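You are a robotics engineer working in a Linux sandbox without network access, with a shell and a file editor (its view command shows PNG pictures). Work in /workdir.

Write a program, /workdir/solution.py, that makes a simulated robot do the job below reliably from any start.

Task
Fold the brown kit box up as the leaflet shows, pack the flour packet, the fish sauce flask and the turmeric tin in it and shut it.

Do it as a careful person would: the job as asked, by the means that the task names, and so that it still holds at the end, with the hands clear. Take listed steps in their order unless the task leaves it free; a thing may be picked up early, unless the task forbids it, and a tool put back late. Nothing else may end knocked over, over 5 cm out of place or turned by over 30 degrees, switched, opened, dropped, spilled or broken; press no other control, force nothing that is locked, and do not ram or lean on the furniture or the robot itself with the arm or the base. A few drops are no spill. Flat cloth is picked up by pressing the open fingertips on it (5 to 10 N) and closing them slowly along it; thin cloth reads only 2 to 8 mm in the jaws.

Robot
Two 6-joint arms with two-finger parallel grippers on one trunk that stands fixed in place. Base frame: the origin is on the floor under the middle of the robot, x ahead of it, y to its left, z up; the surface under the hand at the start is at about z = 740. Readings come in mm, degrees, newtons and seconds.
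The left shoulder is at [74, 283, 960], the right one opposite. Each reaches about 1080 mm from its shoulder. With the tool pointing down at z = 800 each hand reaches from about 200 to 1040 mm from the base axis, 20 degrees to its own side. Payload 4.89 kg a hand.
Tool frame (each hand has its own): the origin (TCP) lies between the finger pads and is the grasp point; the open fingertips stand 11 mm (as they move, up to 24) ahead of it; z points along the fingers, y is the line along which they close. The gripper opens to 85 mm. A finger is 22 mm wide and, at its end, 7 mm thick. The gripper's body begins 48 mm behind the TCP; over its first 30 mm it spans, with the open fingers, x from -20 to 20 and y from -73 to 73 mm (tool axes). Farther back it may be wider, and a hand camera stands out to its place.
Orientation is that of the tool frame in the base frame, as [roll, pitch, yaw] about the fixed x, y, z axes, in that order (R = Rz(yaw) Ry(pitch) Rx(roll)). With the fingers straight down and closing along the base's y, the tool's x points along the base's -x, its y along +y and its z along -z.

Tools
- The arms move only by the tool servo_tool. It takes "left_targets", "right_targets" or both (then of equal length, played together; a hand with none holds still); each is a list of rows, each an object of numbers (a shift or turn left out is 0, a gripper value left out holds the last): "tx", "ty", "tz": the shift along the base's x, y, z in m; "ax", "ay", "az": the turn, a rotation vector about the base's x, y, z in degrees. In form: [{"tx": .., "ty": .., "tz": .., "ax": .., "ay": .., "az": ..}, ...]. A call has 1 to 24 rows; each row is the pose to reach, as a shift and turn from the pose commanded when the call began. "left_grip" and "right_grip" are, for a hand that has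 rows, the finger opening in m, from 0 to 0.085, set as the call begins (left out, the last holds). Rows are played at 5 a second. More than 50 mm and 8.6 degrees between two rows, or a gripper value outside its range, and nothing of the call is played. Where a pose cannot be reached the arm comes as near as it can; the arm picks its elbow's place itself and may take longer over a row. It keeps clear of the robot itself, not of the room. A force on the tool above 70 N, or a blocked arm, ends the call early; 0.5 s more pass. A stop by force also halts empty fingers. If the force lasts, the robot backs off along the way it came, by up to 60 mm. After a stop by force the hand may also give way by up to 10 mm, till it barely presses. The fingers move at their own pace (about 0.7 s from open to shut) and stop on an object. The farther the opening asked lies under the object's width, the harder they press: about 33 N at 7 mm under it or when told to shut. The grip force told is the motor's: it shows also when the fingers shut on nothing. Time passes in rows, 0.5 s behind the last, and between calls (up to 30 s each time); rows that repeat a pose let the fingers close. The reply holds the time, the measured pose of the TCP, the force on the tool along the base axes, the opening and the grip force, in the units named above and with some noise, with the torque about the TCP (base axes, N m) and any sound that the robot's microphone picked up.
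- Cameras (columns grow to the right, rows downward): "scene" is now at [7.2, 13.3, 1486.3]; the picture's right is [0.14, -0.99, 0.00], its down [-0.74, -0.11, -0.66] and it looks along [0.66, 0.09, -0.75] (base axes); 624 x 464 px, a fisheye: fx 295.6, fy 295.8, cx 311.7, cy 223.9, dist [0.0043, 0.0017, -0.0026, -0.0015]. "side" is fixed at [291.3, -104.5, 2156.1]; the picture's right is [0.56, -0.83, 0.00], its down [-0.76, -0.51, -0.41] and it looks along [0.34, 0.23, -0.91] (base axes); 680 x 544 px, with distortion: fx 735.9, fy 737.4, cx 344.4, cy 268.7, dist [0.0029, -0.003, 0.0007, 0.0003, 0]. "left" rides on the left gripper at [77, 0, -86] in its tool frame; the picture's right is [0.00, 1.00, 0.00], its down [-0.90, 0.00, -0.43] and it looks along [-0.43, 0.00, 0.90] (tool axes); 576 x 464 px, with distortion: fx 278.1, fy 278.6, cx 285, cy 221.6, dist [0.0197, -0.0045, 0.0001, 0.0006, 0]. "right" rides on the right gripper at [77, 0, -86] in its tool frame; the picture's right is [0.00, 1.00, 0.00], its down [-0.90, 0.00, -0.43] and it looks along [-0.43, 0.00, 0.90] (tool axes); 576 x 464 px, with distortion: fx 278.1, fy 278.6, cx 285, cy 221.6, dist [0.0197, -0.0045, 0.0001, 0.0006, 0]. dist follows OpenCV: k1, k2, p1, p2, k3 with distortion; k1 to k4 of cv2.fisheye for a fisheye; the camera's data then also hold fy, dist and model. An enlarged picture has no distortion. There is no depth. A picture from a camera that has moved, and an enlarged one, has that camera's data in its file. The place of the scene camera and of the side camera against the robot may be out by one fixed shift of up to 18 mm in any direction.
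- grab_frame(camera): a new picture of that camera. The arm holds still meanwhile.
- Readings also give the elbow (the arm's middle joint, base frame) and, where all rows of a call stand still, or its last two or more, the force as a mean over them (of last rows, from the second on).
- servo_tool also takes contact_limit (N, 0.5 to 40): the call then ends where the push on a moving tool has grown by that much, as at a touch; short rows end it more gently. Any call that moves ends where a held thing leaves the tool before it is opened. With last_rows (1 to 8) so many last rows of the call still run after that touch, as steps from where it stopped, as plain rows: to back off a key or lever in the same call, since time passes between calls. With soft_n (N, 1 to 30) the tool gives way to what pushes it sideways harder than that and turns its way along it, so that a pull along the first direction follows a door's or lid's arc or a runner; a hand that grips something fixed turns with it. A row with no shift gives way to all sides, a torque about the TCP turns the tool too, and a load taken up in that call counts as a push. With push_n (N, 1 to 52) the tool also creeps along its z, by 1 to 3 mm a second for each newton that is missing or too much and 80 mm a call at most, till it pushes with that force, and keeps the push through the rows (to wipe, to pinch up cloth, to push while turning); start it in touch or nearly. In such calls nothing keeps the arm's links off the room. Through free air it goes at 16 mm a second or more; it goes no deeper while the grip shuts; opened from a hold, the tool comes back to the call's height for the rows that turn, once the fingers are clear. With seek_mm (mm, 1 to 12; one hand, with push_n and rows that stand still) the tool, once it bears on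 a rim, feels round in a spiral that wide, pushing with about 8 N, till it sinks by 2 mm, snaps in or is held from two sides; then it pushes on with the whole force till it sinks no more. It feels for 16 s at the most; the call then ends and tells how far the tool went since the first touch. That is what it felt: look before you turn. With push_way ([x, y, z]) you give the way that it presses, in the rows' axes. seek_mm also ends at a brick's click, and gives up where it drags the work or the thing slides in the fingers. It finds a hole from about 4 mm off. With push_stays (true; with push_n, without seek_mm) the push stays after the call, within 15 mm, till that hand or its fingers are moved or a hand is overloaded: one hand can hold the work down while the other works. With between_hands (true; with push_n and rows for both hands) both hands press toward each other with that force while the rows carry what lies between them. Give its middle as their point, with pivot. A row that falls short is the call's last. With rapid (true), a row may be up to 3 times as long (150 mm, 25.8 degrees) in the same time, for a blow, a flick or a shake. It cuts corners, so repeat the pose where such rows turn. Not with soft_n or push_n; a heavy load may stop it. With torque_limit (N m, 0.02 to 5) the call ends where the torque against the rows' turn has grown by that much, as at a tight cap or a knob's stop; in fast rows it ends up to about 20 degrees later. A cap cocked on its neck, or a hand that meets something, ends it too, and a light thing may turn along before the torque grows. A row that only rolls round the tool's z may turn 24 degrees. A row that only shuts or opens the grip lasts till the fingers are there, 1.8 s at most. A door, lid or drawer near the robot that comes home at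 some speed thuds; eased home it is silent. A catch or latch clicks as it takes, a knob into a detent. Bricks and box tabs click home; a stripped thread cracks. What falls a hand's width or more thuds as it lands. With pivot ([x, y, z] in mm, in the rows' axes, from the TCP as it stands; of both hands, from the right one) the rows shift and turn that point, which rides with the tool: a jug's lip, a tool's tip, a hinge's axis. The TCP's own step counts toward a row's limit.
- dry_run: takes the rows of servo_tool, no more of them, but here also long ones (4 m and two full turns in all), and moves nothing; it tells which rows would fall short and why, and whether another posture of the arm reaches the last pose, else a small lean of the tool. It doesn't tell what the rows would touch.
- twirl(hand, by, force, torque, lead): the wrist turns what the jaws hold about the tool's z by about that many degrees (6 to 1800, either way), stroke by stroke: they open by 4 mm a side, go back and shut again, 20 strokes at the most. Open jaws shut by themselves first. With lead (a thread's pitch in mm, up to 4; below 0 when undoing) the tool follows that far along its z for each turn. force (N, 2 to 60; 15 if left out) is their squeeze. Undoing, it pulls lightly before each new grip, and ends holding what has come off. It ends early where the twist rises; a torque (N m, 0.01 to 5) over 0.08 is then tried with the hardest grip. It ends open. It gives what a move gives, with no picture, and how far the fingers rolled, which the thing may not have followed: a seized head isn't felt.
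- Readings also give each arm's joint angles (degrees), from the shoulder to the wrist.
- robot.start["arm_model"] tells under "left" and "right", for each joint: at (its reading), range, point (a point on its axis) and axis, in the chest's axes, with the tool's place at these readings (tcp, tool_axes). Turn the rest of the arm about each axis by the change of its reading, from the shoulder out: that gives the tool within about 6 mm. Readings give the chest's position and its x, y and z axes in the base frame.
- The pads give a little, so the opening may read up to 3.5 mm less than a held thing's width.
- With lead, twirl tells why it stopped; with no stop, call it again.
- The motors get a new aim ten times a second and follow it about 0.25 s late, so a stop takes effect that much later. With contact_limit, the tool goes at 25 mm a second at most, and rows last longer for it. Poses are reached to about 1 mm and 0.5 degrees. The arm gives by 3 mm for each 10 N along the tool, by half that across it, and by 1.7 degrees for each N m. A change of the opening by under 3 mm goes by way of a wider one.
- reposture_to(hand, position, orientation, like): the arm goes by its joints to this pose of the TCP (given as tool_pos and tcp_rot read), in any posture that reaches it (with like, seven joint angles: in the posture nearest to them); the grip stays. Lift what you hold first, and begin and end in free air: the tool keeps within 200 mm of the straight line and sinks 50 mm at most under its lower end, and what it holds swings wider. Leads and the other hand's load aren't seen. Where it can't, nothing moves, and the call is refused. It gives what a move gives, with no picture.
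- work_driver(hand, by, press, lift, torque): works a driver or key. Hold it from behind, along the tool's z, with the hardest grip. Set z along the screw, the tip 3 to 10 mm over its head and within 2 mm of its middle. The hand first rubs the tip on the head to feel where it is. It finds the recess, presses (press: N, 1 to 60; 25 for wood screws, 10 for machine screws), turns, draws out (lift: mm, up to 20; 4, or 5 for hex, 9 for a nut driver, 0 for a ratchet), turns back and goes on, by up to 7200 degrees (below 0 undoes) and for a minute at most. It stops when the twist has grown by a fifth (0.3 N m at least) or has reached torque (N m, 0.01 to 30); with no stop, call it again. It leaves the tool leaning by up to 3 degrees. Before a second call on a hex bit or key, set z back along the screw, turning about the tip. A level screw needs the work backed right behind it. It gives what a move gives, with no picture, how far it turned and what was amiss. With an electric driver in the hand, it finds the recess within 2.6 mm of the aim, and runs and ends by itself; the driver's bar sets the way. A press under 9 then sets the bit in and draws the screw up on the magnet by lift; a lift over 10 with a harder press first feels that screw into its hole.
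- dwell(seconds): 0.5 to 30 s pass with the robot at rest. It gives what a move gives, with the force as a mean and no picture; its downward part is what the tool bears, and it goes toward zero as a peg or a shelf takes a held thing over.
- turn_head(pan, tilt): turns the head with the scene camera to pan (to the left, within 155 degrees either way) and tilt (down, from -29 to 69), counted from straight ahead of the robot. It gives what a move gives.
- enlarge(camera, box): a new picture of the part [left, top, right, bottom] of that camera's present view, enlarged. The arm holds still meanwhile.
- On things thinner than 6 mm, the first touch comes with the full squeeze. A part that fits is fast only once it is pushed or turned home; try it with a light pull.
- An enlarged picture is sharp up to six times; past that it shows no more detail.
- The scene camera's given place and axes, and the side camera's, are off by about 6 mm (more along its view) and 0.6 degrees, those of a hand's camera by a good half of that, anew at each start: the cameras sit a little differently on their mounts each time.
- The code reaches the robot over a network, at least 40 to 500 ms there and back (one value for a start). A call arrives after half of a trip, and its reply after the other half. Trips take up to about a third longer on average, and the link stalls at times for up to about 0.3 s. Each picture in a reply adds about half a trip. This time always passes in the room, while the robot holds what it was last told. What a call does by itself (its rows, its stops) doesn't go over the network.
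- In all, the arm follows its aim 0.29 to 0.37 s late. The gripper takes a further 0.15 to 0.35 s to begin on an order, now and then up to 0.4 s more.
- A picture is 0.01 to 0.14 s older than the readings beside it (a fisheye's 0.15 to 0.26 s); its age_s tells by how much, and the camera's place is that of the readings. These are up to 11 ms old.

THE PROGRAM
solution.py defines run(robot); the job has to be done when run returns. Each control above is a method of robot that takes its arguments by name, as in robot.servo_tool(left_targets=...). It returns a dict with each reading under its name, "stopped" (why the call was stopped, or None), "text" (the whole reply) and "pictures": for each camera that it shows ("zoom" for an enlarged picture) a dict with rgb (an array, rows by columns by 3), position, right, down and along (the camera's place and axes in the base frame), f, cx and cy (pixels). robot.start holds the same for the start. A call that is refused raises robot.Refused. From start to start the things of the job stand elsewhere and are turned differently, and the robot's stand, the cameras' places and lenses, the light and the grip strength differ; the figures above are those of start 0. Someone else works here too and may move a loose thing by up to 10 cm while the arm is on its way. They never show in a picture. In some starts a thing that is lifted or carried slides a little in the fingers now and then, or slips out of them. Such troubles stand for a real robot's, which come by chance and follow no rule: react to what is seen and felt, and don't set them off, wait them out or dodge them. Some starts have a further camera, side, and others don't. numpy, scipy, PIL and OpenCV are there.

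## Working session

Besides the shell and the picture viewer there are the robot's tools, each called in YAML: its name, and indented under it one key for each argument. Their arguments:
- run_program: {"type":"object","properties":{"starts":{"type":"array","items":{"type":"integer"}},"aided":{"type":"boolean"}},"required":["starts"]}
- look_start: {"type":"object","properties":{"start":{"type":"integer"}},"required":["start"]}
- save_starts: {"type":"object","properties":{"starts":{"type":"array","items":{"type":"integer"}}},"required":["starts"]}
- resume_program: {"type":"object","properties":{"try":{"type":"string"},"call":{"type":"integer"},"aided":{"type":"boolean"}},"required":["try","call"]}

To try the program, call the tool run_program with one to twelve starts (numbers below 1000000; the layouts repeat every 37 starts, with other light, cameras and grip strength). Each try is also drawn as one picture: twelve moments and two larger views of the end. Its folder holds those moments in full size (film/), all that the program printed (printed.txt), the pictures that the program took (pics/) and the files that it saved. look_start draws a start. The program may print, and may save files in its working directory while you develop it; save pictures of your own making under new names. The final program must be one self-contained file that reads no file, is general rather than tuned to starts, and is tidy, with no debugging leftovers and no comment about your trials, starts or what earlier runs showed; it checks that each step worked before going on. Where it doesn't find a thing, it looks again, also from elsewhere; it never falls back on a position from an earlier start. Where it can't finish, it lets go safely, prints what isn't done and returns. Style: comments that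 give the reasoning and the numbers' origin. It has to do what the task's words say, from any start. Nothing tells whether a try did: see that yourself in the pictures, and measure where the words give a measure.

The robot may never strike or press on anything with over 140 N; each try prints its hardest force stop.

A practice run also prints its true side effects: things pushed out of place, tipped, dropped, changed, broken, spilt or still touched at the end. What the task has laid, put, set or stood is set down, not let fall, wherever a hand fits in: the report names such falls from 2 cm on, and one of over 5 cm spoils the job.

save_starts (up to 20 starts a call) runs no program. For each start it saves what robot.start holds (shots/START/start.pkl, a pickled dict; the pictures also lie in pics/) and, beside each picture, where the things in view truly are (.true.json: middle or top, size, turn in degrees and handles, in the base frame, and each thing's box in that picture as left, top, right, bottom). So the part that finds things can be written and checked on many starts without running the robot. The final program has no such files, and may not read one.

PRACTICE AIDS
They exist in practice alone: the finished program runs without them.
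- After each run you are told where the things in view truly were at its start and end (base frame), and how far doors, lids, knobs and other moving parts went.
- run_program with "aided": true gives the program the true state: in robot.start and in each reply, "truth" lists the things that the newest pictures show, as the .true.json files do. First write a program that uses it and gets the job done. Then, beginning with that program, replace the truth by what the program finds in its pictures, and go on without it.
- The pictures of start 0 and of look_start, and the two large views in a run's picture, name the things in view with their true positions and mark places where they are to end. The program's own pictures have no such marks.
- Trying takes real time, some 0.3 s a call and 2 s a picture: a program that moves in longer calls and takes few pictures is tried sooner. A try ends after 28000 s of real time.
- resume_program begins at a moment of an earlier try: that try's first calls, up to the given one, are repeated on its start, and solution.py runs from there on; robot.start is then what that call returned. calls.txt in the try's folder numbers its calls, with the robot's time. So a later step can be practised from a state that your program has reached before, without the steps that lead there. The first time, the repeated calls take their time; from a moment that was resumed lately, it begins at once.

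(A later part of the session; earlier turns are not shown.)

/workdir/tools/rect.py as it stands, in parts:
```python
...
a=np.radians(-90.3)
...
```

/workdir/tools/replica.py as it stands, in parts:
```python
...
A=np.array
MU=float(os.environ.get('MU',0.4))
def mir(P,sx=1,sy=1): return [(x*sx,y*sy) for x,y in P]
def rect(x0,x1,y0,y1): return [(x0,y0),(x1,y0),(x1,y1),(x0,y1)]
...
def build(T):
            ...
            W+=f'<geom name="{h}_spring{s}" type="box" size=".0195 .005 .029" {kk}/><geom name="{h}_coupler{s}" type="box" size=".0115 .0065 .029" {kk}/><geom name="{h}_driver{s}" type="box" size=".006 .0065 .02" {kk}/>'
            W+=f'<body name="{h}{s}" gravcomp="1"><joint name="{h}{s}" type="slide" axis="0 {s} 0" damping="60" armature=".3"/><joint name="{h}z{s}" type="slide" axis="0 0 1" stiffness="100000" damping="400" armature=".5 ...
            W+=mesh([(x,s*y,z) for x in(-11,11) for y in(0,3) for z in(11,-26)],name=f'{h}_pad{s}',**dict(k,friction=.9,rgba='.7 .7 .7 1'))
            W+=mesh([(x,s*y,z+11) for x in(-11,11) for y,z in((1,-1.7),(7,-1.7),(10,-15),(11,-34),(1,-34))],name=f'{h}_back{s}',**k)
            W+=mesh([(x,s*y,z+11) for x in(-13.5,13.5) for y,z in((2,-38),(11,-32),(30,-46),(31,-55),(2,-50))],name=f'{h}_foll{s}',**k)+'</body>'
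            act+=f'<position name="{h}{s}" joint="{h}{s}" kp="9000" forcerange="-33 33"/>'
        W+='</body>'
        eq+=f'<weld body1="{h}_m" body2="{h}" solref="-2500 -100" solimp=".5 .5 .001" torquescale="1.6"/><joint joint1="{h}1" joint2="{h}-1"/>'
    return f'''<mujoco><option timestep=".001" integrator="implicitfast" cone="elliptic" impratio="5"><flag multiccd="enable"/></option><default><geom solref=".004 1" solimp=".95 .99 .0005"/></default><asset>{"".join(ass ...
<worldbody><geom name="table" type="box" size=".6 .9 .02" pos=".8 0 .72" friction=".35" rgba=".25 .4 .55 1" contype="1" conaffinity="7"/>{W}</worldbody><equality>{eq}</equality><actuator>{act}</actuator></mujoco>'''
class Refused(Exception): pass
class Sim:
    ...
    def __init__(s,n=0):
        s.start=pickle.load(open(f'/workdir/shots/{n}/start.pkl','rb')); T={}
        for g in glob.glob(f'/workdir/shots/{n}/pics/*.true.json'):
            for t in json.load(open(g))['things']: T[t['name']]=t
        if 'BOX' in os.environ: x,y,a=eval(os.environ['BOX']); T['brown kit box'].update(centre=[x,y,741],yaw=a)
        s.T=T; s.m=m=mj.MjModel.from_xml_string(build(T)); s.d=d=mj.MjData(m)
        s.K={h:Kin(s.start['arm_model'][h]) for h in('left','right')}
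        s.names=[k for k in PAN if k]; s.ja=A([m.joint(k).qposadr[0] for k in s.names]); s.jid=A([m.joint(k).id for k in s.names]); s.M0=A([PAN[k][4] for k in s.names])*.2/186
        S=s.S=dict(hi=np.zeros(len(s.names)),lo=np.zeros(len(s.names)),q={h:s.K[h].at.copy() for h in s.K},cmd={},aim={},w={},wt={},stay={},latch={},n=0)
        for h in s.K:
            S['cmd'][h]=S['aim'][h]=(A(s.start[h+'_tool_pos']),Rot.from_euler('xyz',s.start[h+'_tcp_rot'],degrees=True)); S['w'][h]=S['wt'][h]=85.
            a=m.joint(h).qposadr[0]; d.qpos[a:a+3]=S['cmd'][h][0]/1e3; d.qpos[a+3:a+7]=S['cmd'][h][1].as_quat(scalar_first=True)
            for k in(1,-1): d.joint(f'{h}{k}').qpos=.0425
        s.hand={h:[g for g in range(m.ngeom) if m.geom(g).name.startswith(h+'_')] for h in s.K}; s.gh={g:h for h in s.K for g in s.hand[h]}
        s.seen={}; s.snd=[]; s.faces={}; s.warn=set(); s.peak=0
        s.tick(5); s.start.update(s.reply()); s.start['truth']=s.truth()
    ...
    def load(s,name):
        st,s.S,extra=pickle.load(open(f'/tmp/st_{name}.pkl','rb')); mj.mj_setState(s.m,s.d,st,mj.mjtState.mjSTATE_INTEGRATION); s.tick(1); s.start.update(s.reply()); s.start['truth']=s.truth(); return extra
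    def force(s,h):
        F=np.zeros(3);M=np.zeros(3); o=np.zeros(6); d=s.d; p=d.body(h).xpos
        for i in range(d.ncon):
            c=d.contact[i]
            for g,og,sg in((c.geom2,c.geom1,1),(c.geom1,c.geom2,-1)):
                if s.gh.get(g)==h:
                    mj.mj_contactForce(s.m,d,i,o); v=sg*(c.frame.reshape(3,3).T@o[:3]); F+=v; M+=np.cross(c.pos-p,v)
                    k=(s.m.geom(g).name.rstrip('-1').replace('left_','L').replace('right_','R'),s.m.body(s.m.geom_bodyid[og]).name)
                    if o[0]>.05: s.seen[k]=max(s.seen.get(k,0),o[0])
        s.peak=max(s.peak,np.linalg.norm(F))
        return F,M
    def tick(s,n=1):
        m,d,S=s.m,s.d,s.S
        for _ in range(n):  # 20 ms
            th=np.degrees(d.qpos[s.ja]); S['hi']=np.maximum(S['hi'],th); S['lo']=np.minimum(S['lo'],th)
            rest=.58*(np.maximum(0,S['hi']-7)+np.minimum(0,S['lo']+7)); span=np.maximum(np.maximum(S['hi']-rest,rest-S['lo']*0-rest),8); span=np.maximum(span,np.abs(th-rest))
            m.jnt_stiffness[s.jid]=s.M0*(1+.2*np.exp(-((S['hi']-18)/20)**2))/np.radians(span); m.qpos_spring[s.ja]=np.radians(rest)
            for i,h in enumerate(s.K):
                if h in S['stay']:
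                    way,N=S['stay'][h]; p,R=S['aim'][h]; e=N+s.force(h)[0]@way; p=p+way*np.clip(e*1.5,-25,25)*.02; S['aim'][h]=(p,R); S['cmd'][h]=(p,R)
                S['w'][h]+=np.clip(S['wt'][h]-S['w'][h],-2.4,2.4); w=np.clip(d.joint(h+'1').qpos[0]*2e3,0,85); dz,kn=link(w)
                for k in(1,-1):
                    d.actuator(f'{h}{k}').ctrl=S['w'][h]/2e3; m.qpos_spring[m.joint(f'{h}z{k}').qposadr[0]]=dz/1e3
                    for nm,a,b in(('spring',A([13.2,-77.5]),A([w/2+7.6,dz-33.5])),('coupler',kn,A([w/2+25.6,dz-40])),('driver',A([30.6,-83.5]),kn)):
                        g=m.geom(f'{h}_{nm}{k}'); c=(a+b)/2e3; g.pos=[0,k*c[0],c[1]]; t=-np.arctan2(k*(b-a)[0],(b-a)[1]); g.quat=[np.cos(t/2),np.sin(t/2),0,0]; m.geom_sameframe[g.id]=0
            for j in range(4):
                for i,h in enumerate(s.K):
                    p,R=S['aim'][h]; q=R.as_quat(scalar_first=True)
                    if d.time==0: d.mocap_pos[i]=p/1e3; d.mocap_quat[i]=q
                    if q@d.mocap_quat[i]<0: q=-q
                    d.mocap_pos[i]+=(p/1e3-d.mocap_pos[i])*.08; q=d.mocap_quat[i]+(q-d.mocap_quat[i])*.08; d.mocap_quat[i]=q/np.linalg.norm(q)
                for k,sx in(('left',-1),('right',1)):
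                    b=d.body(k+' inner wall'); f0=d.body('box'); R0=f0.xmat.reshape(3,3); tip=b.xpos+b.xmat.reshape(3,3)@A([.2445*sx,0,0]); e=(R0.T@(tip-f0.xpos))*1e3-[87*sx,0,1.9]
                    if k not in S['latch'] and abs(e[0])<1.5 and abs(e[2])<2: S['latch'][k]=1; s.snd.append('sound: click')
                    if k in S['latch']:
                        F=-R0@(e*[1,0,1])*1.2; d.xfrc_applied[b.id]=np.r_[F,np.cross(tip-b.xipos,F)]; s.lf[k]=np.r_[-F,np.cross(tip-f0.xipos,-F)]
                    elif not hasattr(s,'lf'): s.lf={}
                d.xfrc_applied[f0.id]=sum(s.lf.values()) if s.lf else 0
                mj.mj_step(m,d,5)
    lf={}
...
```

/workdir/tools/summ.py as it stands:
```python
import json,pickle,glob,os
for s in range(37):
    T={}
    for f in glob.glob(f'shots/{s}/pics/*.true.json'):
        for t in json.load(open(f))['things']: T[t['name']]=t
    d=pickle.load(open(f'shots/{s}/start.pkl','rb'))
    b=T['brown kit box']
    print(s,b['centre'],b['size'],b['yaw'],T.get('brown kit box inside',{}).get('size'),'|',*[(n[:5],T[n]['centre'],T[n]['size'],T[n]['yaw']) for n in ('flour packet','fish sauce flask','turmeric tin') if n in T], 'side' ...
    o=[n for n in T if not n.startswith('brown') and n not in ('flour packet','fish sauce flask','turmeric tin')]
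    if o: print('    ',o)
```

View /workdir/start0/pics/000_scene.png

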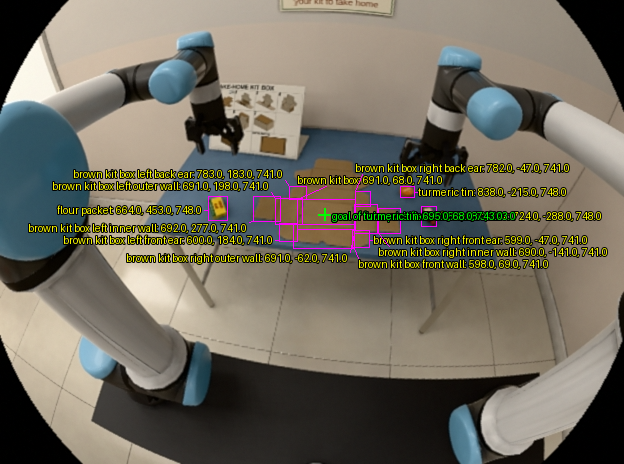

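```bash
cd /workdir && cat exp/e3.py exp/e5.py; ls runs pics; cat runs/012*/log.txt | head -60; python3 tools/summ.py
```

```text
def run(robot):
    t0=time.time()
    b=Bot(robot); b.setbox()
    RL=rot(Y,-30)@frame(-Z,-Y)
    RR=rot(X,8)@frame(-Z,X)
    off=RR[:,1]*42.5*np.sign(-RR[1,1])
    def pad(y,z): return (A([60,y,z])-off,RR)
    def show(t):
        log(t,'pad',(b.tip('right')+off).round(1),'F',b.force('right').round(1),'L',b.tip('left').round(1),b.force('left').round(1))
    b.go(left=[((-60,20,120),RL),(-60,20,9)],right=[pad(-134,100),pad(-134,6)],grip={'left':0},step=40)
    b.go(left=[b.pose('left')],push_n=20,push_stays=True,hold=8,tag='hold')
    b.go(right=[pad(-134,-4)],contact_limit=2,step=1.5); show('table')
    z=(b.tip('right')+off)[2]
    b.go(right=[pad(-133,z+0.5)],hold=1); show('hover')
    b.go(right=[pad(-120,z+0.5)],step=1,contact_limit=3); show('edge')
    way=list(map(float,b.B@Y))
    b.go(right=[b.pose('right')],push_n=6,push_way=way,hold=6); show('push')
    for dz,dy in((4,0),(8,1),(12,3),(12,5)):
        b.go(right=[b.pose('right')[0]+A([0,dy,dz])],push_n=6,push_way=way,step=1.5,hold=1); show(f'up')
        ang=b.snap(label=f'up',at=(0,-90,20),half=130,keep=dy in(1,5))
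    b.snap('right')
    if abs(ang.get('front wall',0))<5: return
    for yy in(-100,-80,-58,-40,-20):
        b.go(right=[pad(yy,28)],step=4,hold=5); show(f'push{yy}'); b.snap(label=f'push{yy}',keep=False)
        b.go(right=[pad(-120,28)],step=20); b.snap(label='released',keep=yy>-70)
    robot.dwell(seconds=15); b.snap(label='15s',keep=False)
    log('real',time.time()-t0)
def run(robot):
    t0=time.time()
    b=Bot(robot); b.setbox()
    RL=rot(X,-15)@rot(Y,-30)@frame(-Z,-Y)
    R1=rot(X,45)@frame(-Z,-Y)
    def side(p,R=R1): return (A(p)+R[:,0]*11,R)
    dn=[0.,0.,-1.]
    b.go(left=[((0,30,120),RL),(0,30,14)],right=[side((30,-220,100))],grip={'left':0,'right':0},step=40)
    b.go(left=[(0,30,0)],contact_limit=3,step=2)
    b.go(left=[b.pose('left')],push_n=10,push_way=dn,hold=5,tag='hold')
    b.go(left=[b.pose('left')[0]-Y*25],push_n=10,push_way=dn,step=3,tag='drag')
    b.go(left=[b.pose('left')[0]-Y*25],push_n=20,push_way=dn,step=3,tag='drag')
    b.go(left=[b.pose('left')],push_n=20,push_way=dn,push_stays=True,hold=3,tag='hold')
    b.snap(label='dragged',keep=False); b.setbox()
    pass
    H=A([30,-56.5,1.5])
    def at(a,r=55): return side(H+rot(X,-a)@A([0,-r,-1.5]))
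    def meas(t,keep=False):
        b.last=robot.dwell(seconds=1); F=b.force('right'); M=b.B.T@A(b.last['right_moment']); p=b.B.T@(b.meas('right')[0]-b.o)
        log(t,'t',b.last['time'],'F',F.round(2),'Mh',(M+np.cross(p-H,F)/1000)[0].round(3))
        return b.snap(label=t,keep=keep,at=(0,-60,20),half=150)
    b.go(right=[side((30,-150,-22)),side((30,-114,-22))]); meas('free')
    for a in(-3,5,15,30,50,70,90):
        b.go(right=[at(a,58)],step=6); meas(f'a{a}',a in(30,90))
        if a==30: b.go(right=[at(-8,58)],step=8); meas('rel30')
    cur=90
    for top,back in((90,35),(120,55),(155,70)):
        if top>cur: b.go(right=[at(a) for a in range(cur,top+1,5)],step=10); meas(f'a{top}')
        b.go(right=[at(a) for a in range(top,back-1,-5)],step=10); meas(f'rel{top}',True); cur=back
        robot.dwell(seconds=8); b.snap(label='8s',keep=False)
    log('real',time.time()-t0)
pics:
mont0.png
mont1.png
rect.png
rect_raw.png

runs:
003_start0
004_start0
005_start0
006_start0
007_start0
008_start0
009_start0
010_start0
011_start0
012_start0
   >> stopped in row 7 (left hand): touch 
hold t 7.2 l tip[-0.2 30.   5.8] err[0. 0. 0.] F[-0.5 -0.9  9.9] w0.0
drag t 9.8 l tip[-0.1  6.9  6. ] err[0. 0. 0.] F[-0.7  3.6  8.7] w0.0
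drag t 12.3 l tip[ -1.  -15.8   5.6] err[0. 0. 0.] F[-2.4  5.8 18.2] w0.0
hold t 13.9 l tip[ -1.  -15.8   5.5] err[0. 0. 0.] F[-3.3  5.1 20.5] w0.0
  snap 0 dragged {} box ([658.0, 66.0, 741.0], -90.0, 0)
free t 18.1 F [-0.2 -0.4 -0.6] Mh 0.044
  snap 0 free {} box ([658.0, 66.0, 741.0], -90.0, 0)
a-3 t 21.4 F [ 1.  -1.8 -2. ] Mh 0.145
  snap 0 a-3 {'fwall': 9.0} box ([658.0, 66.0, 741.0], -90.0, 0)
a5 t 24.3 F [ 1.2 -1.3 -3. ] Mh 0.216
  snap 0 a5 {'fwall': 14.5} box ([658.0, 66.0, 742.0], -90.0, 0)
a15 t 27.2 F [ 0.4 -1.  -3.4] Mh 0.27
  snap 0 a15 {'fwall': 21.5} box ([658.0, 66.0, 742.0], -90.0, 0)
a30 t 30.4 F [-0.5 -1.3 -3.2] Mh 0.231
  snap 0 a30 {'fwall': 33.8} box ([658.0, 66.0, 742.0], -90.0, 0)
rel30 t 33.9 F [-1.1 -0.8  0. ] Mh 0.01
  snap 1 rel30 {'fwall': 15.0} box ([658.0, 66.0, 741.0], -90.0, 0)
a50 t 38.5 F [ 0.7 -1.6 -3.8] Mh 0.217
  snap 1 a50 {'bwall': 2.7, 'fwall': 44.7} box ([658.0, 66.0, 744.0], -90.0, 3)
a70 t 41.8 F [-0.8 -2.6 -2.7] Mh 0.201
  snap 1 a70 {'fwall': 69.9} box ([658.0, 65.0, 742.0], -90.0, 0)
a90 t 45.1 F [ 1.2 -3.6 -0.5] Mh 0.202
  snap 1 a90 {'fwall': 89.8} box ([658.0, 65.0, 741.0], -90.0, 0)
rel90 t 50.1 F [ 0.2  0.5 -0.2] Mh -0.016
  snap 2 rel90 {'fwall': 47.2} box ([658.0, 65.0, 741.0], -90.0, 0)
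  snap 3 8s {'fwall': 47.2} box ([658.0, 65.0, 741.0], -90.0, 0)
a120 t 65.0 F [ 0.6 -1.   2.3] Mh 0.151
  snap 3 a120 {'fwall': 118.9} box ([657.0, 65.0, 741.0], -90.0, 0)
rel120 t 70.4 F [ 0.1 -0.5  0.2] Mh 0.016
  snap 3 rel120 {'fwall': 64.3} box ([657.0, 65.0, 741.0], -90.0, 0)
  snap 4 8s {'fwall': 64.3} box ([657.0, 65.0, 741.0], -90.0, 0)
a155 t 85.9 F [  4.9 -12.5  16.9] Mh 0.746
  snap 4 a155 {'fwall': 151.9, 'lfear': -45.3, 'rfear': -45.3} box ([657.0, 65.0, 741.0], -90.0, 0)
rel155 t 92.1 F [-0.1  0.   0.5] Mh -0.023
  snap 4 rel155 {'fwall': 83.5, 'lfear': -23.4, 'rfear': -23.4} box ([657.0, 65.0, 741.0], -90.0, 0)
  snap 5 8s {'fwall': 83.5, 'lfear': -23.4, 'rfear': -23.4} box ([657.0, 65.0, 741.0], -90.0, 0)
real 185.22156286239624
0 [691.0, 68.0, 741.0] [186.0, 113.0, 3.0] -90.0 [142.0, 86.0] | ('flour', [664.0, 453.0, 748.0], [90.0, 52.0, 17.0], -146.0) ('fish ', [724.0, -288.0, 748.0], [78.0, 36.0, 16.0], -164.0) ('turme', [838.0, -215.0, 748.0], [51.0, 51.0, 16.0], -55.0) True
1 [728.0, -111.0, 741.0] [186.0, 113.0, 3.0] -114.0 [142.0, 86.0] | ('flour', [632.0, 251.0, 748.0], [90.0, 52.0, 17.0], -91.0) ('fish ', [748.0, -459.0, 748.0], [78.0, 36.0, 16.0], -99.0) ('turme', [645.0, -488.0, 748.0], [51.0, 51.0, 16.0], 11.0) True
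2 [772.0, -40.0, 741.0] [186.0, 113.0, 3.0] 159.0 [142.0, 86.0] | ('flour', [694.0, 364.0, 748.0], [90.0, 52.0, 17.0], 14.0) ('fish ', [717.0, -399.0, 748.0], [78.0, 36.0, 16.0], -32.0) ('turme', [545.0, -389.0, 748.0], [51.0, 51.0, 16.0], -103.0) True
3 [651.0, -37.0, 741.0] [186.0, 113.0, 3.0] -110.0 [142.0, 86.0] | ('flour', [734.0, 324.0, 748.0], [90.0, 52.0, 17.0], 14.0) ('fish ', [623.0, -345.0, 748.0], [78.0, 36.0, 16.0], -62.0) ('turme', [832.0, -438.0, 748.0], [51.0, 51.0, 16.0], -107.0) True
4 [562.0, -107.0, 741.0] [186.0, 113.0, 3.0] -71.0 [142.0, 86.0] | ('flour', [536.0, 290.0, 748.0], [90.0, 52.0, 17.0], 142.0) ('fish ', [684.0, -463.0, 748.0], [78.0, 36.0, 16.0], -80.0) ('turme', [495.0, -440.0, 748.0], [51.0, 51.0, 16.0], 108.0) True
5 [637.0, 2.0, 741.0] [186.0, 113.0, 3.0] -88.0 [142.0, 86.0] | ('flour', [553.0, 376.0, 748.0], [90.0, 52.0, 17.0], -142.0) ('fish ', [561.0, -411.0, 748.0], [78.0, 36.0, 16.0], -67.0) ('turme', [752.0, -293.0, 748.0], [51.0, 51.0, 16.0], 117.0) True
     ['leaflet']
6 [731.0, -97.0, 741.0] [186.0, 113.0, 3.0] -71.0 [142.0, 86.0] | ('flour', [783.0, 387.0, 748.0], [90.0, 52.0, 17.0], -134.0) ('fish ', [979.0, -298.0, 748.0], [78.0, 36.0, 16.0], -42.0) ('turme', [607.0, -398.0, 748.0], [51.0, 51.0, 16.0], 106.0) True
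7 [675.0, 50.0, 741.0] [186.0, 113.0, 3.0] -92.0 [142.0, 86.0] | ('flour', [696.0, 412.0, 748.0], [90.0, 52.0, 17.0], 164.0) ('fish ', [664.0, -269.0, 748.0], [78.0, 36.0, 16.0], 15.0) ('turme', [766.0, -353.0, 748.0], [51.0, 51.0, 16.0], -24.0) True
8 [722.0, -7.0, 741.0] [186.0, 113.0, 3.0] -100.0 [142.0, 86.0] | ('flour', [560.0, 313.0, 748.0], [90.0, 52.0, 17.0], -123.0) ('fish ', [513.0, -45.0, 748.0], [78.0, 36.0, 16.0], 138.0) ('turme', [648.0, -309.0, 748.0], [51.0, 51.0, 16.0], -114.0) True
9 [671.0, -39.0, 741.0] [186.0, 113.0, 3.0] -106.0 [142.0, 86.0] | ('flour', [690.0, 348.0, 748.0], [90.0, 52.0, 17.0], 76.0) ('fish ', [700.0, -330.0, 748.0], [78.0, 36.0, 16.0], 148.0) ('turme', [804.0, -331.0, 748.0], [51.0, 51.0, 16.0], 123.0) True
10 [625.0, -56.0, 741.0] [186.0, 113.0, 3.0] -113.0 [142.0, 86.0] | ('flour', [496.0, 237.0, 748.0], [90.0, 52.0, 17.0], 99.0) ('fish ', [586.0, -450.0, 748.0], [78.0, 36.0, 16.0], 29.0) ('turme', [458.0, -226.0, 748.0], [51.0, 51.0, 16.0], 4.0) True
11 [762.0, 129.0, 741.0] [186.0, 113.0, 3.0] 176.0 [142.0, 86.0] | ('flour', [619.0, 338.0, 748.0], [90.0, 52.0, 17.0], -52.0) ('fish ', [707.0, -290.0, 748.0], [78.0, 36.0, 16.0], -12.0) ('turme', [613.0, -393.0, 748.0], [51.0, 51.0, 16.0], -165.0) True
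12 [579.0, 77.0, 741.0] [186.0, 113.0, 3.0] -124.0 [142.0, 86.0] | ('flour', [609.0, 313.0, 748.0], [90.0, 52.0, 17.0], -61.0) ('fish ', [630.0, -225.0, 748.0], [78.0, 36.0, 16.0], -20.0) ('turme', [667.0, -357.0, 748.0], [51.0, 51.0, 16.0], 38.0) True
13 [728.0, -101.0, 741.0] [186.0, 113.0, 3.0] -104.0 [142.0, 86.0] | ('flour', [682.0, 219.0, 748.0], [90.0, 52.0, 17.0], 115.0) ('fish ', [727.0, -374.0, 748.0], [78.0, 36.0, 16.0], 86.0) ('turme', [852.0, -446.0, 748.0], [51.0, 51.0, 16.0], 130.0) True
14 [580.0, 122.0, 741.0] [186.0, 113.0, 3.0] -99.0 [142.0, 86.0] | ('flour', [603.0, 480.0, 748.0], [90.0, 52.0, 17.0], -84.0) ('fish ', [715.0, -210.0, 748.0], [78.0, 36.0, 16.0], -25.0) ('turme', [591.0, -273.0, 748.0], [51.0, 51.0, 16.0], -12.0) True
15 [554.0, -122.0, 741.0] [186.0, 113.0, 3.0] -59.0 [142.0, 86.0] | ('flour', [663.0, 307.0, 748.0], [90.0, 52.0, 17.0], 120.0) ('fish ', [717.0, -453.0, 748.0], [78.0, 36.0, 16.0], 44.0) ('turme', [503.0, -414.0, 748.0], [51.0, 51.0, 16.0], -169.0) True
16 [702.0, 45.0, 741.0] [186.0, 113.0, 3.0] -100.0 [142.0, 86.0] | ('flour', [692.0, 361.0, 748.0], [90.0, 52.0, 17.0], 75.0) ('fish ', [777.0, -261.0, 748.0], [78.0, 36.0, 16.0], 44.0) ('turme', [668.0, -346.0, 748.0], [51.0, 51.0, 16.0], 85.0) True
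17 [696.0, -61.0, 741.0] [186.0, 113.0, 3.0] -118.0 [142.0, 86.0] | ('flour', [786.0, 357.0, 748.0], [90.0, 52.0, 17.0], 51.0) ('fish ', [705.0, -343.0, 748.0], [78.0, 36.0, 16.0], -115.0) ('turme', [893.0, -430.0, 748.0], [51.0, 51.0, 16.0], 37.0) True
18 [781.0, 13.0, 741.0] [186.0, 113.0, 3.0] 34.0 [142.0, 86.0] | ('flour', [653.0, 352.0, 748.0], [90.0, 52.0, 17.0], -94.0) ('fish ', [697.0, -293.0, 748.0], [78.0, 36.0, 16.0], 180.0) ('turme', [688.0, -389.0, 748.0], [51.0, 51.0, 16.0], 36.0) True
19 [608.0, -6.0, 741.0] [186.0, 113.0, 3.0] -116.0 [142.0, 86.0] | ('flour', [616.0, 316.0, 748.0], [90.0, 52.0, 17.0], -30.0) ('fish ', [635.0, -371.0, 748.0], [78.0, 36.0, 16.0], -113.0) ('turme', [629.0, -258.0, 748.0], [51.0, 51.0, 16.0], 49.0) True
20 [642.0, 98.0, 741.0] [186.0, 113.0, 3.0] -92.0 [142.0, 86.0] | ('flour', [607.0, 433.0, 748.0], [90.0, 52.0, 17.0], 167.0) ('fish ', [630.0, -241.0, 748.0], [78.0, 36.0, 16.0], 66.0) ('turme', [537.0, -135.0, 748.0], [51.0, 51.0, 16.0], -127.0) True
21 [720.0, -209.0, 741.0] [186.0, 113.0, 3.0] -11.0 [142.0, 86.0] | ('flour', [583.0, 88.0, 748.0], [90.0, 52.0, 17.0], -152.0) ('fish ', [539.0, -368.0, 748.0], [78.0, 36.0, 16.0], 4.0) ('turme', [561.0, -497.0, 748.0], [51.0, 51.0, 16.0], 173.0) True
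22 [676.0, -92.0, 741.0] [186.0, 113.0, 3.0] -10.0 [142.0, 86.0] | ('flour', [542.0, 251.0, 748.0], [90.0, 52.0, 17.0], 83.0) ('fish ', [631.0, -427.0, 748.0], [78.0, 36.0, 16.0], 92.0) ('turme', [554.0, -334.0, 748.0], [51.0, 51.0, 16.0], -26.0) True
23 [777.0, -18.0, 741.0] [186.0, 113.0, 3.0] 15.0 [142.0, 86.0] | ('flour', [604.0, 461.0, 748.0], [90.0, 52.0, 17.0], -64.0) ('fish ', [820.0, -284.0, 748.0], [78.0, 36.0, 16.0], 14.0) ('turme', [732.0, -361.0, 748.0], [51.0, 51.0, 16.0], -29.0) True
24 [715.0, 3.0, 741.0] [186.0, 113.0, 3.0] -121.0 [142.0, 86.0] | ('flour', [698.0, 221.0, 748.0], [90.0, 52.0, 17.0], 164.0) ('fish ', [880.0, -408.0, 748.0], [78.0, 36.0, 16.0], -143.0) ('turme', [644.0, -299.0, 748.0], [51.0, 51.0, 16.0], -162.0) True
25 [714.0, 11.0, 741.0] [186.0, 113.0, 3.0] -76.0 [142.0, 86.0] | ('flour', [823.0, 502.0, 748.0], [90.0, 52.0, 17.0], -160.0) ('fish ', [904.0, -150.0, 748.0], [78.0, 36.0, 16.0], -111.0) ('turme', [654.0, -231.0, 748.0], [51.0, 51.0, 16.0], 12.0) True
26 [720.0, -74.0, 741.0] [186.0, 113.0, 3.0] -8.0 [142.0, 86.0] | ('flour', [497.0, 349.0, 748.0], [90.0, 52.0, 17.0], -76.0) ('fish ', [778.0, -294.0, 748.0], [78.0, 36.0, 16.0], -124.0) ('turme', [619.0, -420.0, 748.0], [51.0, 51.0, 16.0], 79.0) True
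27 [737.0, -10.0, 741.0] [186.0, 113.0, 3.0] -96.0 [142.0, 86.0] | ('flour', [714.0, 413.0, 748.0], [90.0, 52.0, 17.0], 112.0) ('fish ', [565.0, -226.0, 748.0], [78.0, 36.0, 16.0], -109.0) ('turme', [497.0, -379.0, 748.0], [51.0, 51.0, 16.0], -161.0) True
28 [604.0, -33.0, 741.0] [186.0, 113.0, 3.0] -122.0 [142.0, 86.0] | ('flour', [569.0, 206.0, 748.0], [90.0, 52.0, 17.0], -133.0) ('fish ', [700.0, -370.0, 748.0], [78.0, 36.0, 16.0], -86.0) ('turme', [577.0, -309.0, 748.0], [51.0, 51.0, 16.0], -79.0) True
29 [609.0, 87.0, 741.0] [186.0, 113.0, 3.0] -103.0 [142.0, 86.0] | ('flour', [600.0, 396.0, 748.0], [90.0, 52.0, 17.0], 27.0) ('fish ', [858.0, -174.0, 748.0], [78.0, 36.0, 16.0], 27.0) ('turme', [553.0, -233.0, 748.0], [51.0, 51.0, 16.0], -82.0) True
     ['leaflet']
30 [730.0, -148.0, 741.0] [186.0, 113.0, 3.0] 46.0 [142.0, 86.0] | ('flour', [655.0, 297.0, 748.0], [90.0, 52.0, 17.0], -29.0) ('fish ', [966.0, -269.0, 748.0], [78.0, 36.0, 16.0], -67.0) ('turme', [765.0, -387.0, 748.0], [51.0, 51.0, 16.0], 124.0) True
31 [616.0, -56.0, 741.0] [186.0, 113.0, 3.0] -64.0 [142.0, 86.0] | ('flour', [592.0, 231.0, 748.0], [90.0, 52.0, 17.0], -156.0) ('fish ', [669.0, -363.0, 748.0], [78.0, 36.0, 16.0], 131.0) ('turme', [604.0, -549.0, 748.0], [51.0, 51.0, 16.0], 106.0) True
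32 [602.0, 85.0, 741.0] [186.0, 113.0, 3.0] -70.0 [142.0, 86.0] | ('flour', [699.0, 352.0, 748.0], [90.0, 52.0, 17.0], -86.0) ('fish ', [613.0, -220.0, 748.0], [78.0, 36.0, 16.0], -176.0) ('turme', [510.0, -187.0, 748.0], [51.0, 51.0, 16.0], 109.0) True
33 [708.0, -105.0, 741.0] [186.0, 113.0, 3.0] -32.0 [142.0, 86.0] | ('flour', [542.0, 193.0, 748.0], [90.0, 52.0, 17.0], -72.0) ('fish ', [556.0, -391.0, 748.0], [78.0, 36.0, 16.0], -73.0) ('turme', [512.0, -163.0, 748.0], [51.0, 51.0, 16.0], 135.0) True
34 [784.0, 107.0, 741.0] [186.0, 113.0, 3.0] -163.0 [142.0, 86.0] | ('flour', [690.0, 385.0, 748.0], [90.0, 52.0, 17.0], 105.0) ('fish ', [774.0, -328.0, 748.0], [78.0, 36.0, 16.0], -162.0) ('turme', [661.0, -181.0, 748.0], [51.0, 51.0, 16.0], 26.0) True
35 [773.0, 151.0, 741.0] [186.0, 113.0, 3.0] -156.0 [142.0, 86.0] | ('flour', [747.0, 428.0, 748.0], [90.0, 52.0, 17.0], 177.0) ('fish ', [718.0, -230.0, 748.0], [78.0, 36.0, 16.0], 170.0) ('turme', [645.0, -136.0, 748.0], [51.0, 51.0, 16.0], 23.0) True
36 [783.0, -86.0, 741.0] [186.0, 113.0, 3.0] 11.0 [142.0, 86.0] | ('flour', [663.0, 437.0, 748.0], [90.0, 52.0, 17.0], -151.0) ('fish ', [740.0, -318.0, 748.0], [78.0, 36.0, 16.0], 131.0) ('turme', [602.0, -368.0, 748.0], [51.0, 51.0, 16.0], 173.0) True
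```

View /workdir/L/sheet0.jpg

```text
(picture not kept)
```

```bash
cd /workdir && ls runs/003*/ runs/003*/pics runs/004*/pics | head -60; cat runs/003*/log.txt 2>/dev/null | head -20; cat tools/mock.py
```

```text
runs/003_start0/:
calls.txt
film
film.png
pics
printed.txt
solution.py

runs/003_start0/pics:
000_left.json
000_left.png
000_right.json
000_right.png
000_scene.json
000_scene.png
000_side.json
000_side.png
001_zoom.json
001_zoom.png
002_zoom.json
002_zoom.png
003_zoom.json
003_zoom.png
004_zoom.json
004_zoom.png
005_zoom.json
005_zoom.png
006_zoom.json
006_zoom.png
008_left.json
008_left.png
009_zoom.json
009_zoom.png
010_scene.json
010_scene.png
011_zoom.json
011_zoom.png

runs/004_start0/pics:
000_left.json
000_left.png
000_right.json
000_right.png
000_scene.json
000_scene.png
000_side.json
000_side.png
001_zoom.json
001_zoom.png
002_zoom.json
002_zoom.png
003_zoom.json
003_zoom.png
004_zoom.json
004_zoom.png
005_zoom.json
005_zoom.png
006_zoom.json
006_zoom.png
007_zoom.json
"""Kinematic stand-in for the robot: only catches Python errors and row-limit violations."""
import sys,os,pickle,json,glob,runpy,numpy as np
from scipy.spatial.transform import Rotation as Rot
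sys.path.insert(0,'/workdir/tools')
from kin import Kin
class Refused(Exception): pass
class M:
    Refused=Refused
    def __init__(s,n=0):
        s.start=pickle.load(open(f'/workdir/shots/{n}/start.pkl','rb'))
        T={}
        for f in glob.glob(f'/workdir/shots/{n}/pics/*.true.json'):
            for t in json.load(open(f))['things']: T[t['name']]=t
        s.start['truth']=list(T.values()); s.st=dict(s.start); s.n=0; s.rows=0
        s.K={h:Kin(s.start['arm_model'][h]) for h in('left','right')}; s.q={h:s.K[h].at.copy() for h in s.K}
    def servo_tool(s,**k):
        s.st=dict(s.st); s.n+=1
        for h in('left','right'):
            R=k.get(h+'_targets')
            if not R: continue
            assert len(R)<=24
            pt=np.zeros(3); pr=Rot.identity()
            for r in R:
                t=np.array([r.get(a,0) for a in('tx','ty','tz')])*1000; v=Rot.from_rotvec([r.get(a,0) for a in('ax','ay','az')],degrees=True)
                assert np.linalg.norm(t-pt)<=50.01 and np.degrees((v*pr.inv()).magnitude())<=8.61,(h,t-pt,np.degrees((v*pr.inv()).magnitude()))
                pt,pr=t,v
                q,e=s.K[h].ik(s.st[h+'_tool_pos']+t,(v*Rot.from_euler('xyz',s.st[h+'_tcp_rot'],degrees=True)).as_matrix(),s.q[h]); g=s.K[h].rng
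                if e>1 or (q<g[:,0]).any() or (q>g[:,1]).any() or np.abs(q-s.q[h]).max()>25: print('IK call',s.n,h,q.round(),round(e))
                s.q[h]=q
            s.st[h+'_tool_pos']=list(s.st[h+'_tool_pos']+t); s.st[h+'_tcp_rot']=list((v*Rot.from_euler('xyz',s.st[h+'_tcp_rot'],degrees=True)).as_euler('xyz',degrees=True))
            if h+'_grip' in k: s.st[h+'_gripper_width']=k[h+'_grip']*1000
            n=len(R)
        s.st['time']+=n*.2+.6
        s.st['text']=''; return s.st
    def dwell(s,seconds): return s.st
    def turn_head(s,pan,tilt): return s.st
    def dry_run(s,**k): return s.st
    def grab_frame(s,camera): return dict(s.st,pictures={camera:s.start['pictures'][camera]})
    def enlarge(s,camera,box): return dict(s.st,pictures={'zoom':s.start['pictures'][camera]})
os.makedirs('/tmp/mock',exist_ok=True); os.chdir('/tmp/mock')
m=M(int(sys.argv[1]) if len(sys.argv)>1 else 0); runpy.run_path('/workdir/solution.py')['run'](m); print('mock ok',m.n,'calls',round(m.st['time']),'s')
```

View /workdir/pics/rect.png

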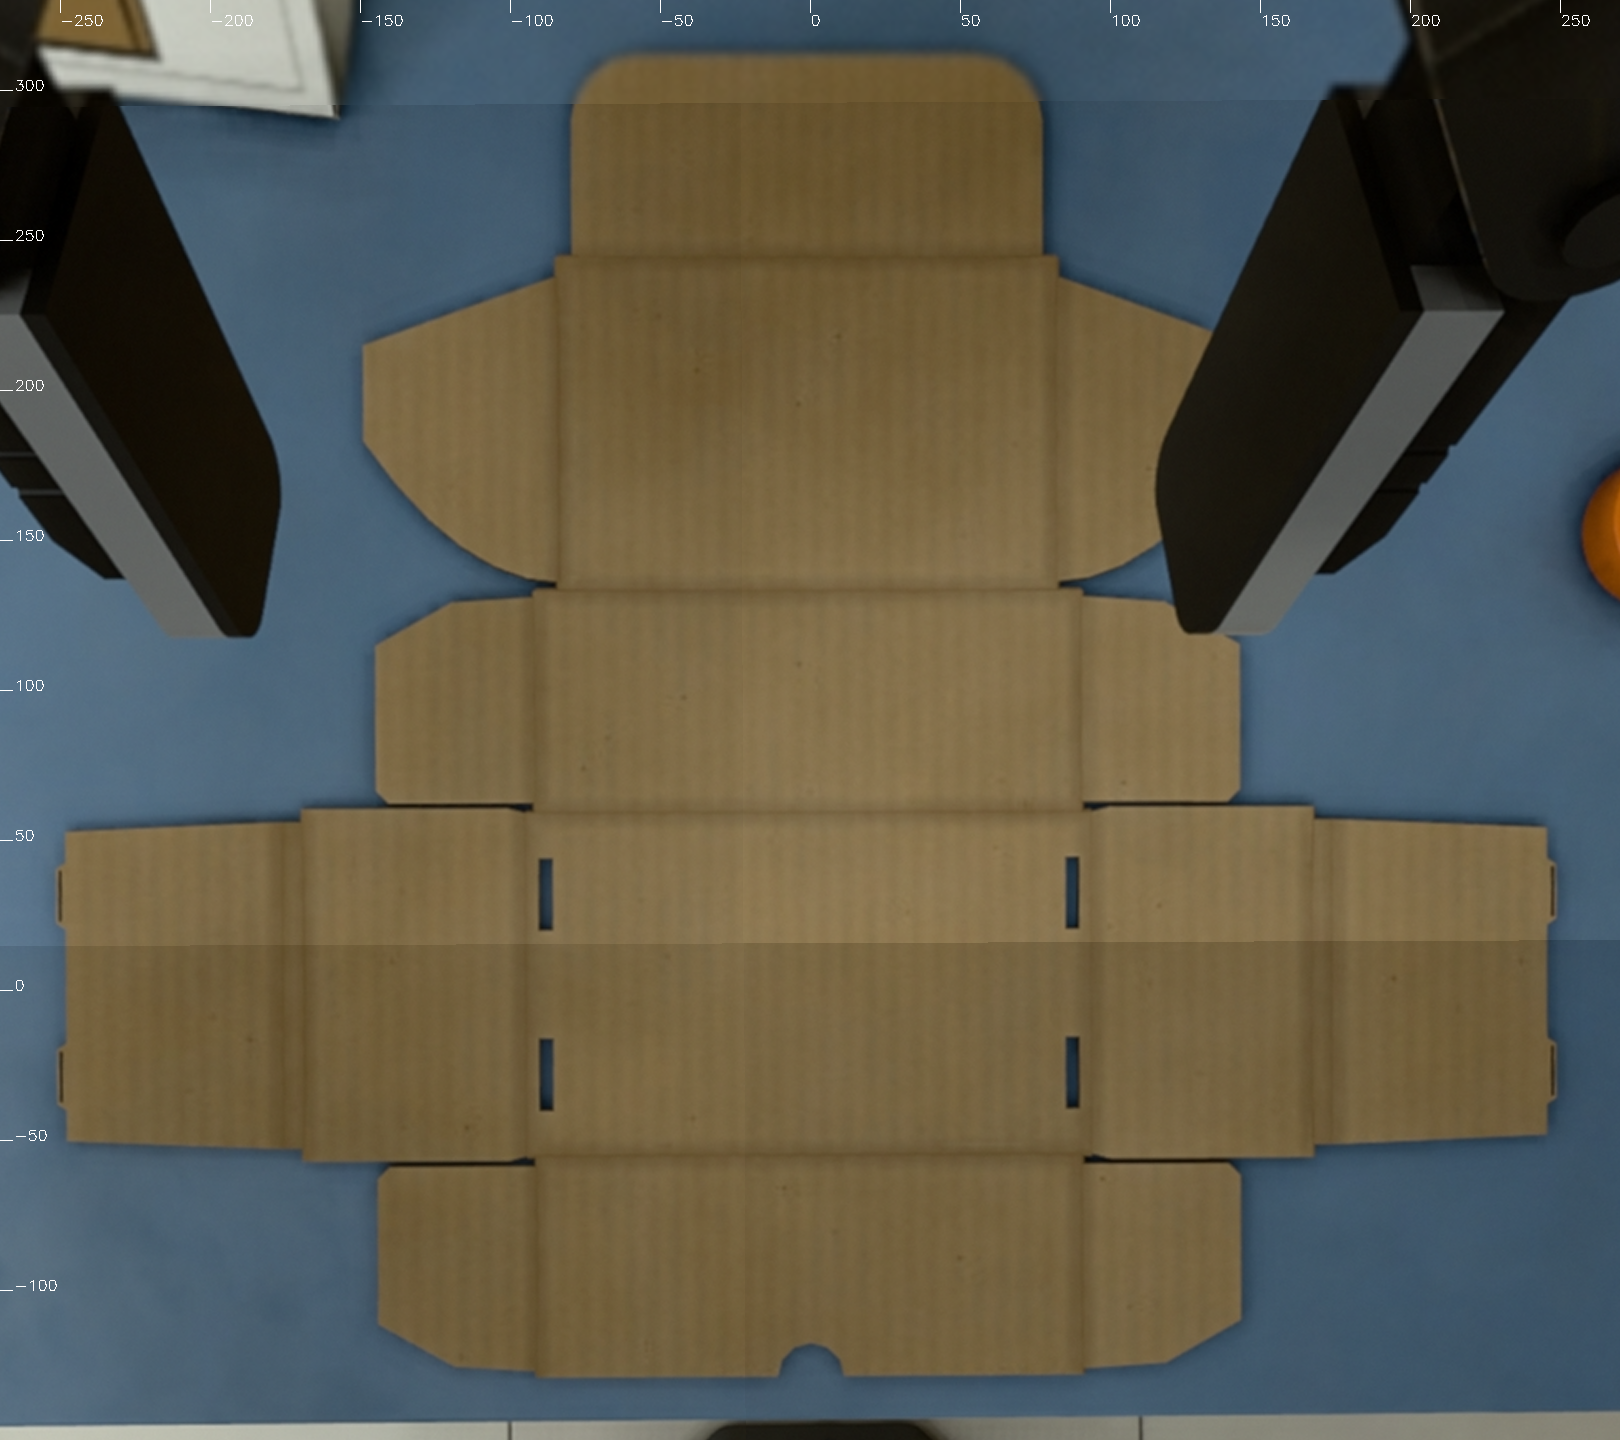

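```bash
cd /workdir && cat exp/lib.py exp/e3.py > /tmp/rep_sol.py && python3 -m cProfile -s tottime tools/replica.py 0 /tmp/rep_sol.py 2>&1 | head -25; python3 - <<'E'
import pickle
s=pickle.load(open('/workdir/shots/0/start.pkl','rb'))
print(s['arm_model']['right'])
print(s['text'][:1500])
E
```

```text
replica 10 calls 20 s; real 18 peak 25
         1299823 function calls (1276846 primitive calls) in 17.115 seconds

   Ordered by: internal time

   ncalls  tottime  percall  cumtime  percall filename:lineno(function)
     4008   10.592    0.003   10.592    0.003 {built-in method mujoco._functions.mj_step}
16036/8018    0.599    0.000    0.862    0.000 numeric.py:1219(roll)
      738    0.571    0.001    0.571    0.001 {method 'read' of '_io.BufferedReader' objects}
    73/70    0.559    0.008    0.587    0.008 {built-in method _imp.create_dynamic}
        5    0.374    0.075    0.542    0.108 replica.py:199(render)
    73/38    0.195    0.003    1.630    0.043 {built-in method _imp.exec_dynamic}
    19886    0.191    0.000    0.291    0.000 numeric.py:1420(normalize_axis_tuple)
    11378    0.162    0.000    0.313    0.000 _linalg.py:2623(norm)
      396    0.161    0.000    0.218    0.001 kin.py:7(fk)
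     1934    0.137    0.000    0.390    0.000 numeric.py:1556(cross)
      372    0.102    0.000    0.102    0.000 {built-in method marshal.loads}
   174781    0.101    0.000    0.101    0.000 {method 'get' of 'dict' objects}
    31957    0.100    0.000    0.100    0.000 {built-in method numpy.array}
     7001    0.090    0.000    0.101    0.000 _methods.py:98(_clip)
        3    0.088    0.029    0.088    0.029 {method 'poll' of 'select.poll' objects}
    11286    0.080    0.000    0.080    0.000 {method 'dot' of 'numpy.ndarray' objects}
     2004    0.070    0.000    0.077    0.000 replica.py:27(link)
    26387    0.065    0.000    0.065    0.000 {method 'reshape' of 'numpy.ndarray' objects}
  705/115    0.061    0.000    0.116    0.001 _parser.py:511(_parse)
{'at': [13.38, 4.93, 0.0, 97.41, 102.34, 90.0, 13.38], 'range': [[-170.0, 170.0], [-95.0, 112.0], [0.0, 0.0], [2.0, 164.0], [-66.0, 273.0], [-170.0, 170.0], [-175.0, 175.0]], 'point': [[60.0, -420.0, 0.0], [28.1, -285.7, 0.0], [28.1, -285.7, 0.0], [93.9, -404.7, 423.4], [466.4, -316.1, 339.7], [437.0, -192.5, 339.7], [534.3, -169.4, 239.7]], 'axis': [[0.0, 0.0, 1.0], [-0.2315, 0.9728, 0.0], [0.0, 0.0, 0.0], [-0.2315, 0.9728, 0.0], [0.2315, -0.9728, 0.0], [-0.9728, -0.2315, -0.0001], [0.0001, 0.0, -1.0]], 'slides': [False, False, False, False, False, False, False], 'tcp': [534.3, -169.4, 97.6], 'tool_axes': [[-1.0, 0.0, -0.0001], [0.0, 1.0, 0.0], [0.0001, 0.0, -1.0]]}
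time: 0.0
left_tool_pos: [577.8, 339.6, 1060.1]
left_tcp_rot: [-180.0, 0.0, 180.0]
left_force: [0.1, -0.6, 0.9]
left_moment: [0.03, -0.01, -0.01]
left_gripper_width: 84.9
left_grasp_force: 0.0
left_joint angles: [-6.0, 3.1, 0.0, 99.0, 102.1, 90.0, -6.0]
left_elbow: [83.2, 415.5, 1387.1]
right_tool_pos: [534.2, -169.5, 1057.7]
right_tcp_rot: [180.0, 0.0, 180.0]
right_force: [0.5, 0.1, 0.3]
right_moment: [-0.01, -0.02, 0.01]
right_gripper_width: 85.3
right_grasp_force: 0.0
right_joint angles: [13.4, 4.9, 0.0, 97.4, 102.3, 90.0, 13.4]
right_elbow: [95.3, -405.2, 1381.9]
chest position: [0.0, 0.1, 960.0]
chest axes: [[1.0, 0.0, 0.0], [0.0, 1.0, 0.0], [0.0, 0.0, 1.0]]
head pan, tilt: [8.1, 48.5]
```

```bash
cd /workdir && python3 - <<'E'
s=open('tools/replica.py').read()
s=s.replace('timestep=".001"','timestep=".0025" tolerance="1e-6" iterations="30"').replace('solref=".004 1"','solref=".005 1"').replace('mj.mj_step(m,d,5)','mj.mj_step(m,d,2)')
s=s.replace('''<geom name="table" type="box" size=".6 .9 .02" pos=".8 0 .72"''','''<geom name="table" type="plane" size=".6 .9 .02" pos=".8 0 .74"''')
# cheaper latch
old=s[s.index("                for k,sx in(('left',-1),('right',1)):\n                    b=d.body(k+' inner wall')"):s.index("                mj.mj_step")]
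new='''                f0=s.bb; s.lf={}
                for k,sx,b in s.inner:
                    if S['hi'][s.names.index(k+' inner wall')]<30: continue
                    R0=f0.xmat.reshape(3,3); tip=b.xpos+b.xmat.reshape(3,3)@A([.2445*sx,0,0]); e=(R0.T@(tip-f0.xpos))*1e3-[87*sx,0,1.9]
                    if k not in S['latch'] and abs(e[0])<1.5 and abs(e[2])<2: S['latch'][k]=1; s.snd.append('sound: click')
                    if k in S['latch']:
                        F=-R0@(e*[1,0,1])*1.2; d.xfrc_applied[b.id]=np.r_[F,cr(tip-b.xipos,F)]; s.lf[k]=np.r_[-F,cr(tip-f0.xipos,-F)]
                    else: d.xfrc_applied[b.id]=0
                d.xfrc_applied[f0.id]=sum(s.lf.values()) if s.lf else 0
'''
s=s.replace(old,new).replace("def mir(","def cr(a,b): return A([a[1]*b[2]-a[2]*b[1],a[2]*b[0]-a[0]*b[2],a[0]*b[1]-a[1]*b[0]])\ndef mir(").replace('np.cross(c.pos-p,v)','cr(c.pos-p,v)')
s=s.replace("        s.seen={}; s.snd=[]; s.faces","        s.bb=d.body('box'); s.inner=[(k,sx,d.body(k+' inner wall')) for k,sx in(('left',-1),('right',1))]\n        s.seen={}; s.snd=[]; s.faces")
open('tools/replica.py','w').write(s)
E
./rep exp/e3.py
```

```text
replica 10 calls 20 s; real 8 peak 25
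   >>  ['  ~ Lback/box:11']
hold t 6.3 l tip[-56.   20.    4.1] err[0. 0. 0.] F[-1.1  0.  22.3] w-1.7
   >> touch ['  ~ Lback/box:11']
table pad [  60.  -134.     0.4] F [0.  0.1 0.7] L [-55.8  20.    4.1] [-0.4  0.  22.8]
   >>  ['  ~ Lback/box:11']
hover pad [  60.  -133.     0.9] F [0. 0. 0.] L [-55.8  20.    4.1] [-0.2  0.  23. ]
   >> touch ['  ~ Lback/box:12']
edge pad [  60.  -129.5    0.9] F [ 0.2 -1.8 -0. ] L [-55.8  20.    4.1] [-0.1  0.2 23.1]
   >>  ['  ~ Lback/box:12']
push pad [  60.1 -127.1    0.9] F [ 1.1 -5.1 -0. ] L [-55.8  20.2   4.1] [-0.5  1.8 22.8]
   >>  ['  ~ Lback/box:11']
up pad [  60.1 -125.4    4.8] F [ 1.2 -5.  -0.7] L [-55.8  20.2   4.1] [-0.5  2.  22.8]
  snap 0 up {'fwall': 2.5} box ([693.6, 67.4, 741.4], -88.8, 0.0)
   >>  ['  ~ Lback/box:12']
up pad [  60.  -109.3   12.9] F [0. 0. 0.] L [-55.8  20.    4.1] [-0.2  0.2 23. ]
  snap 0 up {} box ([694.6, 67.4, 741.4], -88.3, 0.0)
   >>  ['  ~ Lback/box:12']
up pad [ 60.  -67.9  24.9] F [0. 0. 0.] L [-55.8  20.    4.1] [-0.   0.  23.1]
  snap 1 up {} box ([694.5, 67.4, 741.4], -88.3, 0.0)
   >>  ['  ~ Lback/box:12']
up pad [ 60.  -24.5  36.9] F [0. 0. 0.] L [-55.8  20.    4.1] [-0.   0.  23.1]
  snap 1 up {} box ([694.5, 67.4, 741.4], -88.3, 0.0)
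  snap 2  {} box ([694.5, 67.4, 741.4], -88.3, 0.0)
```

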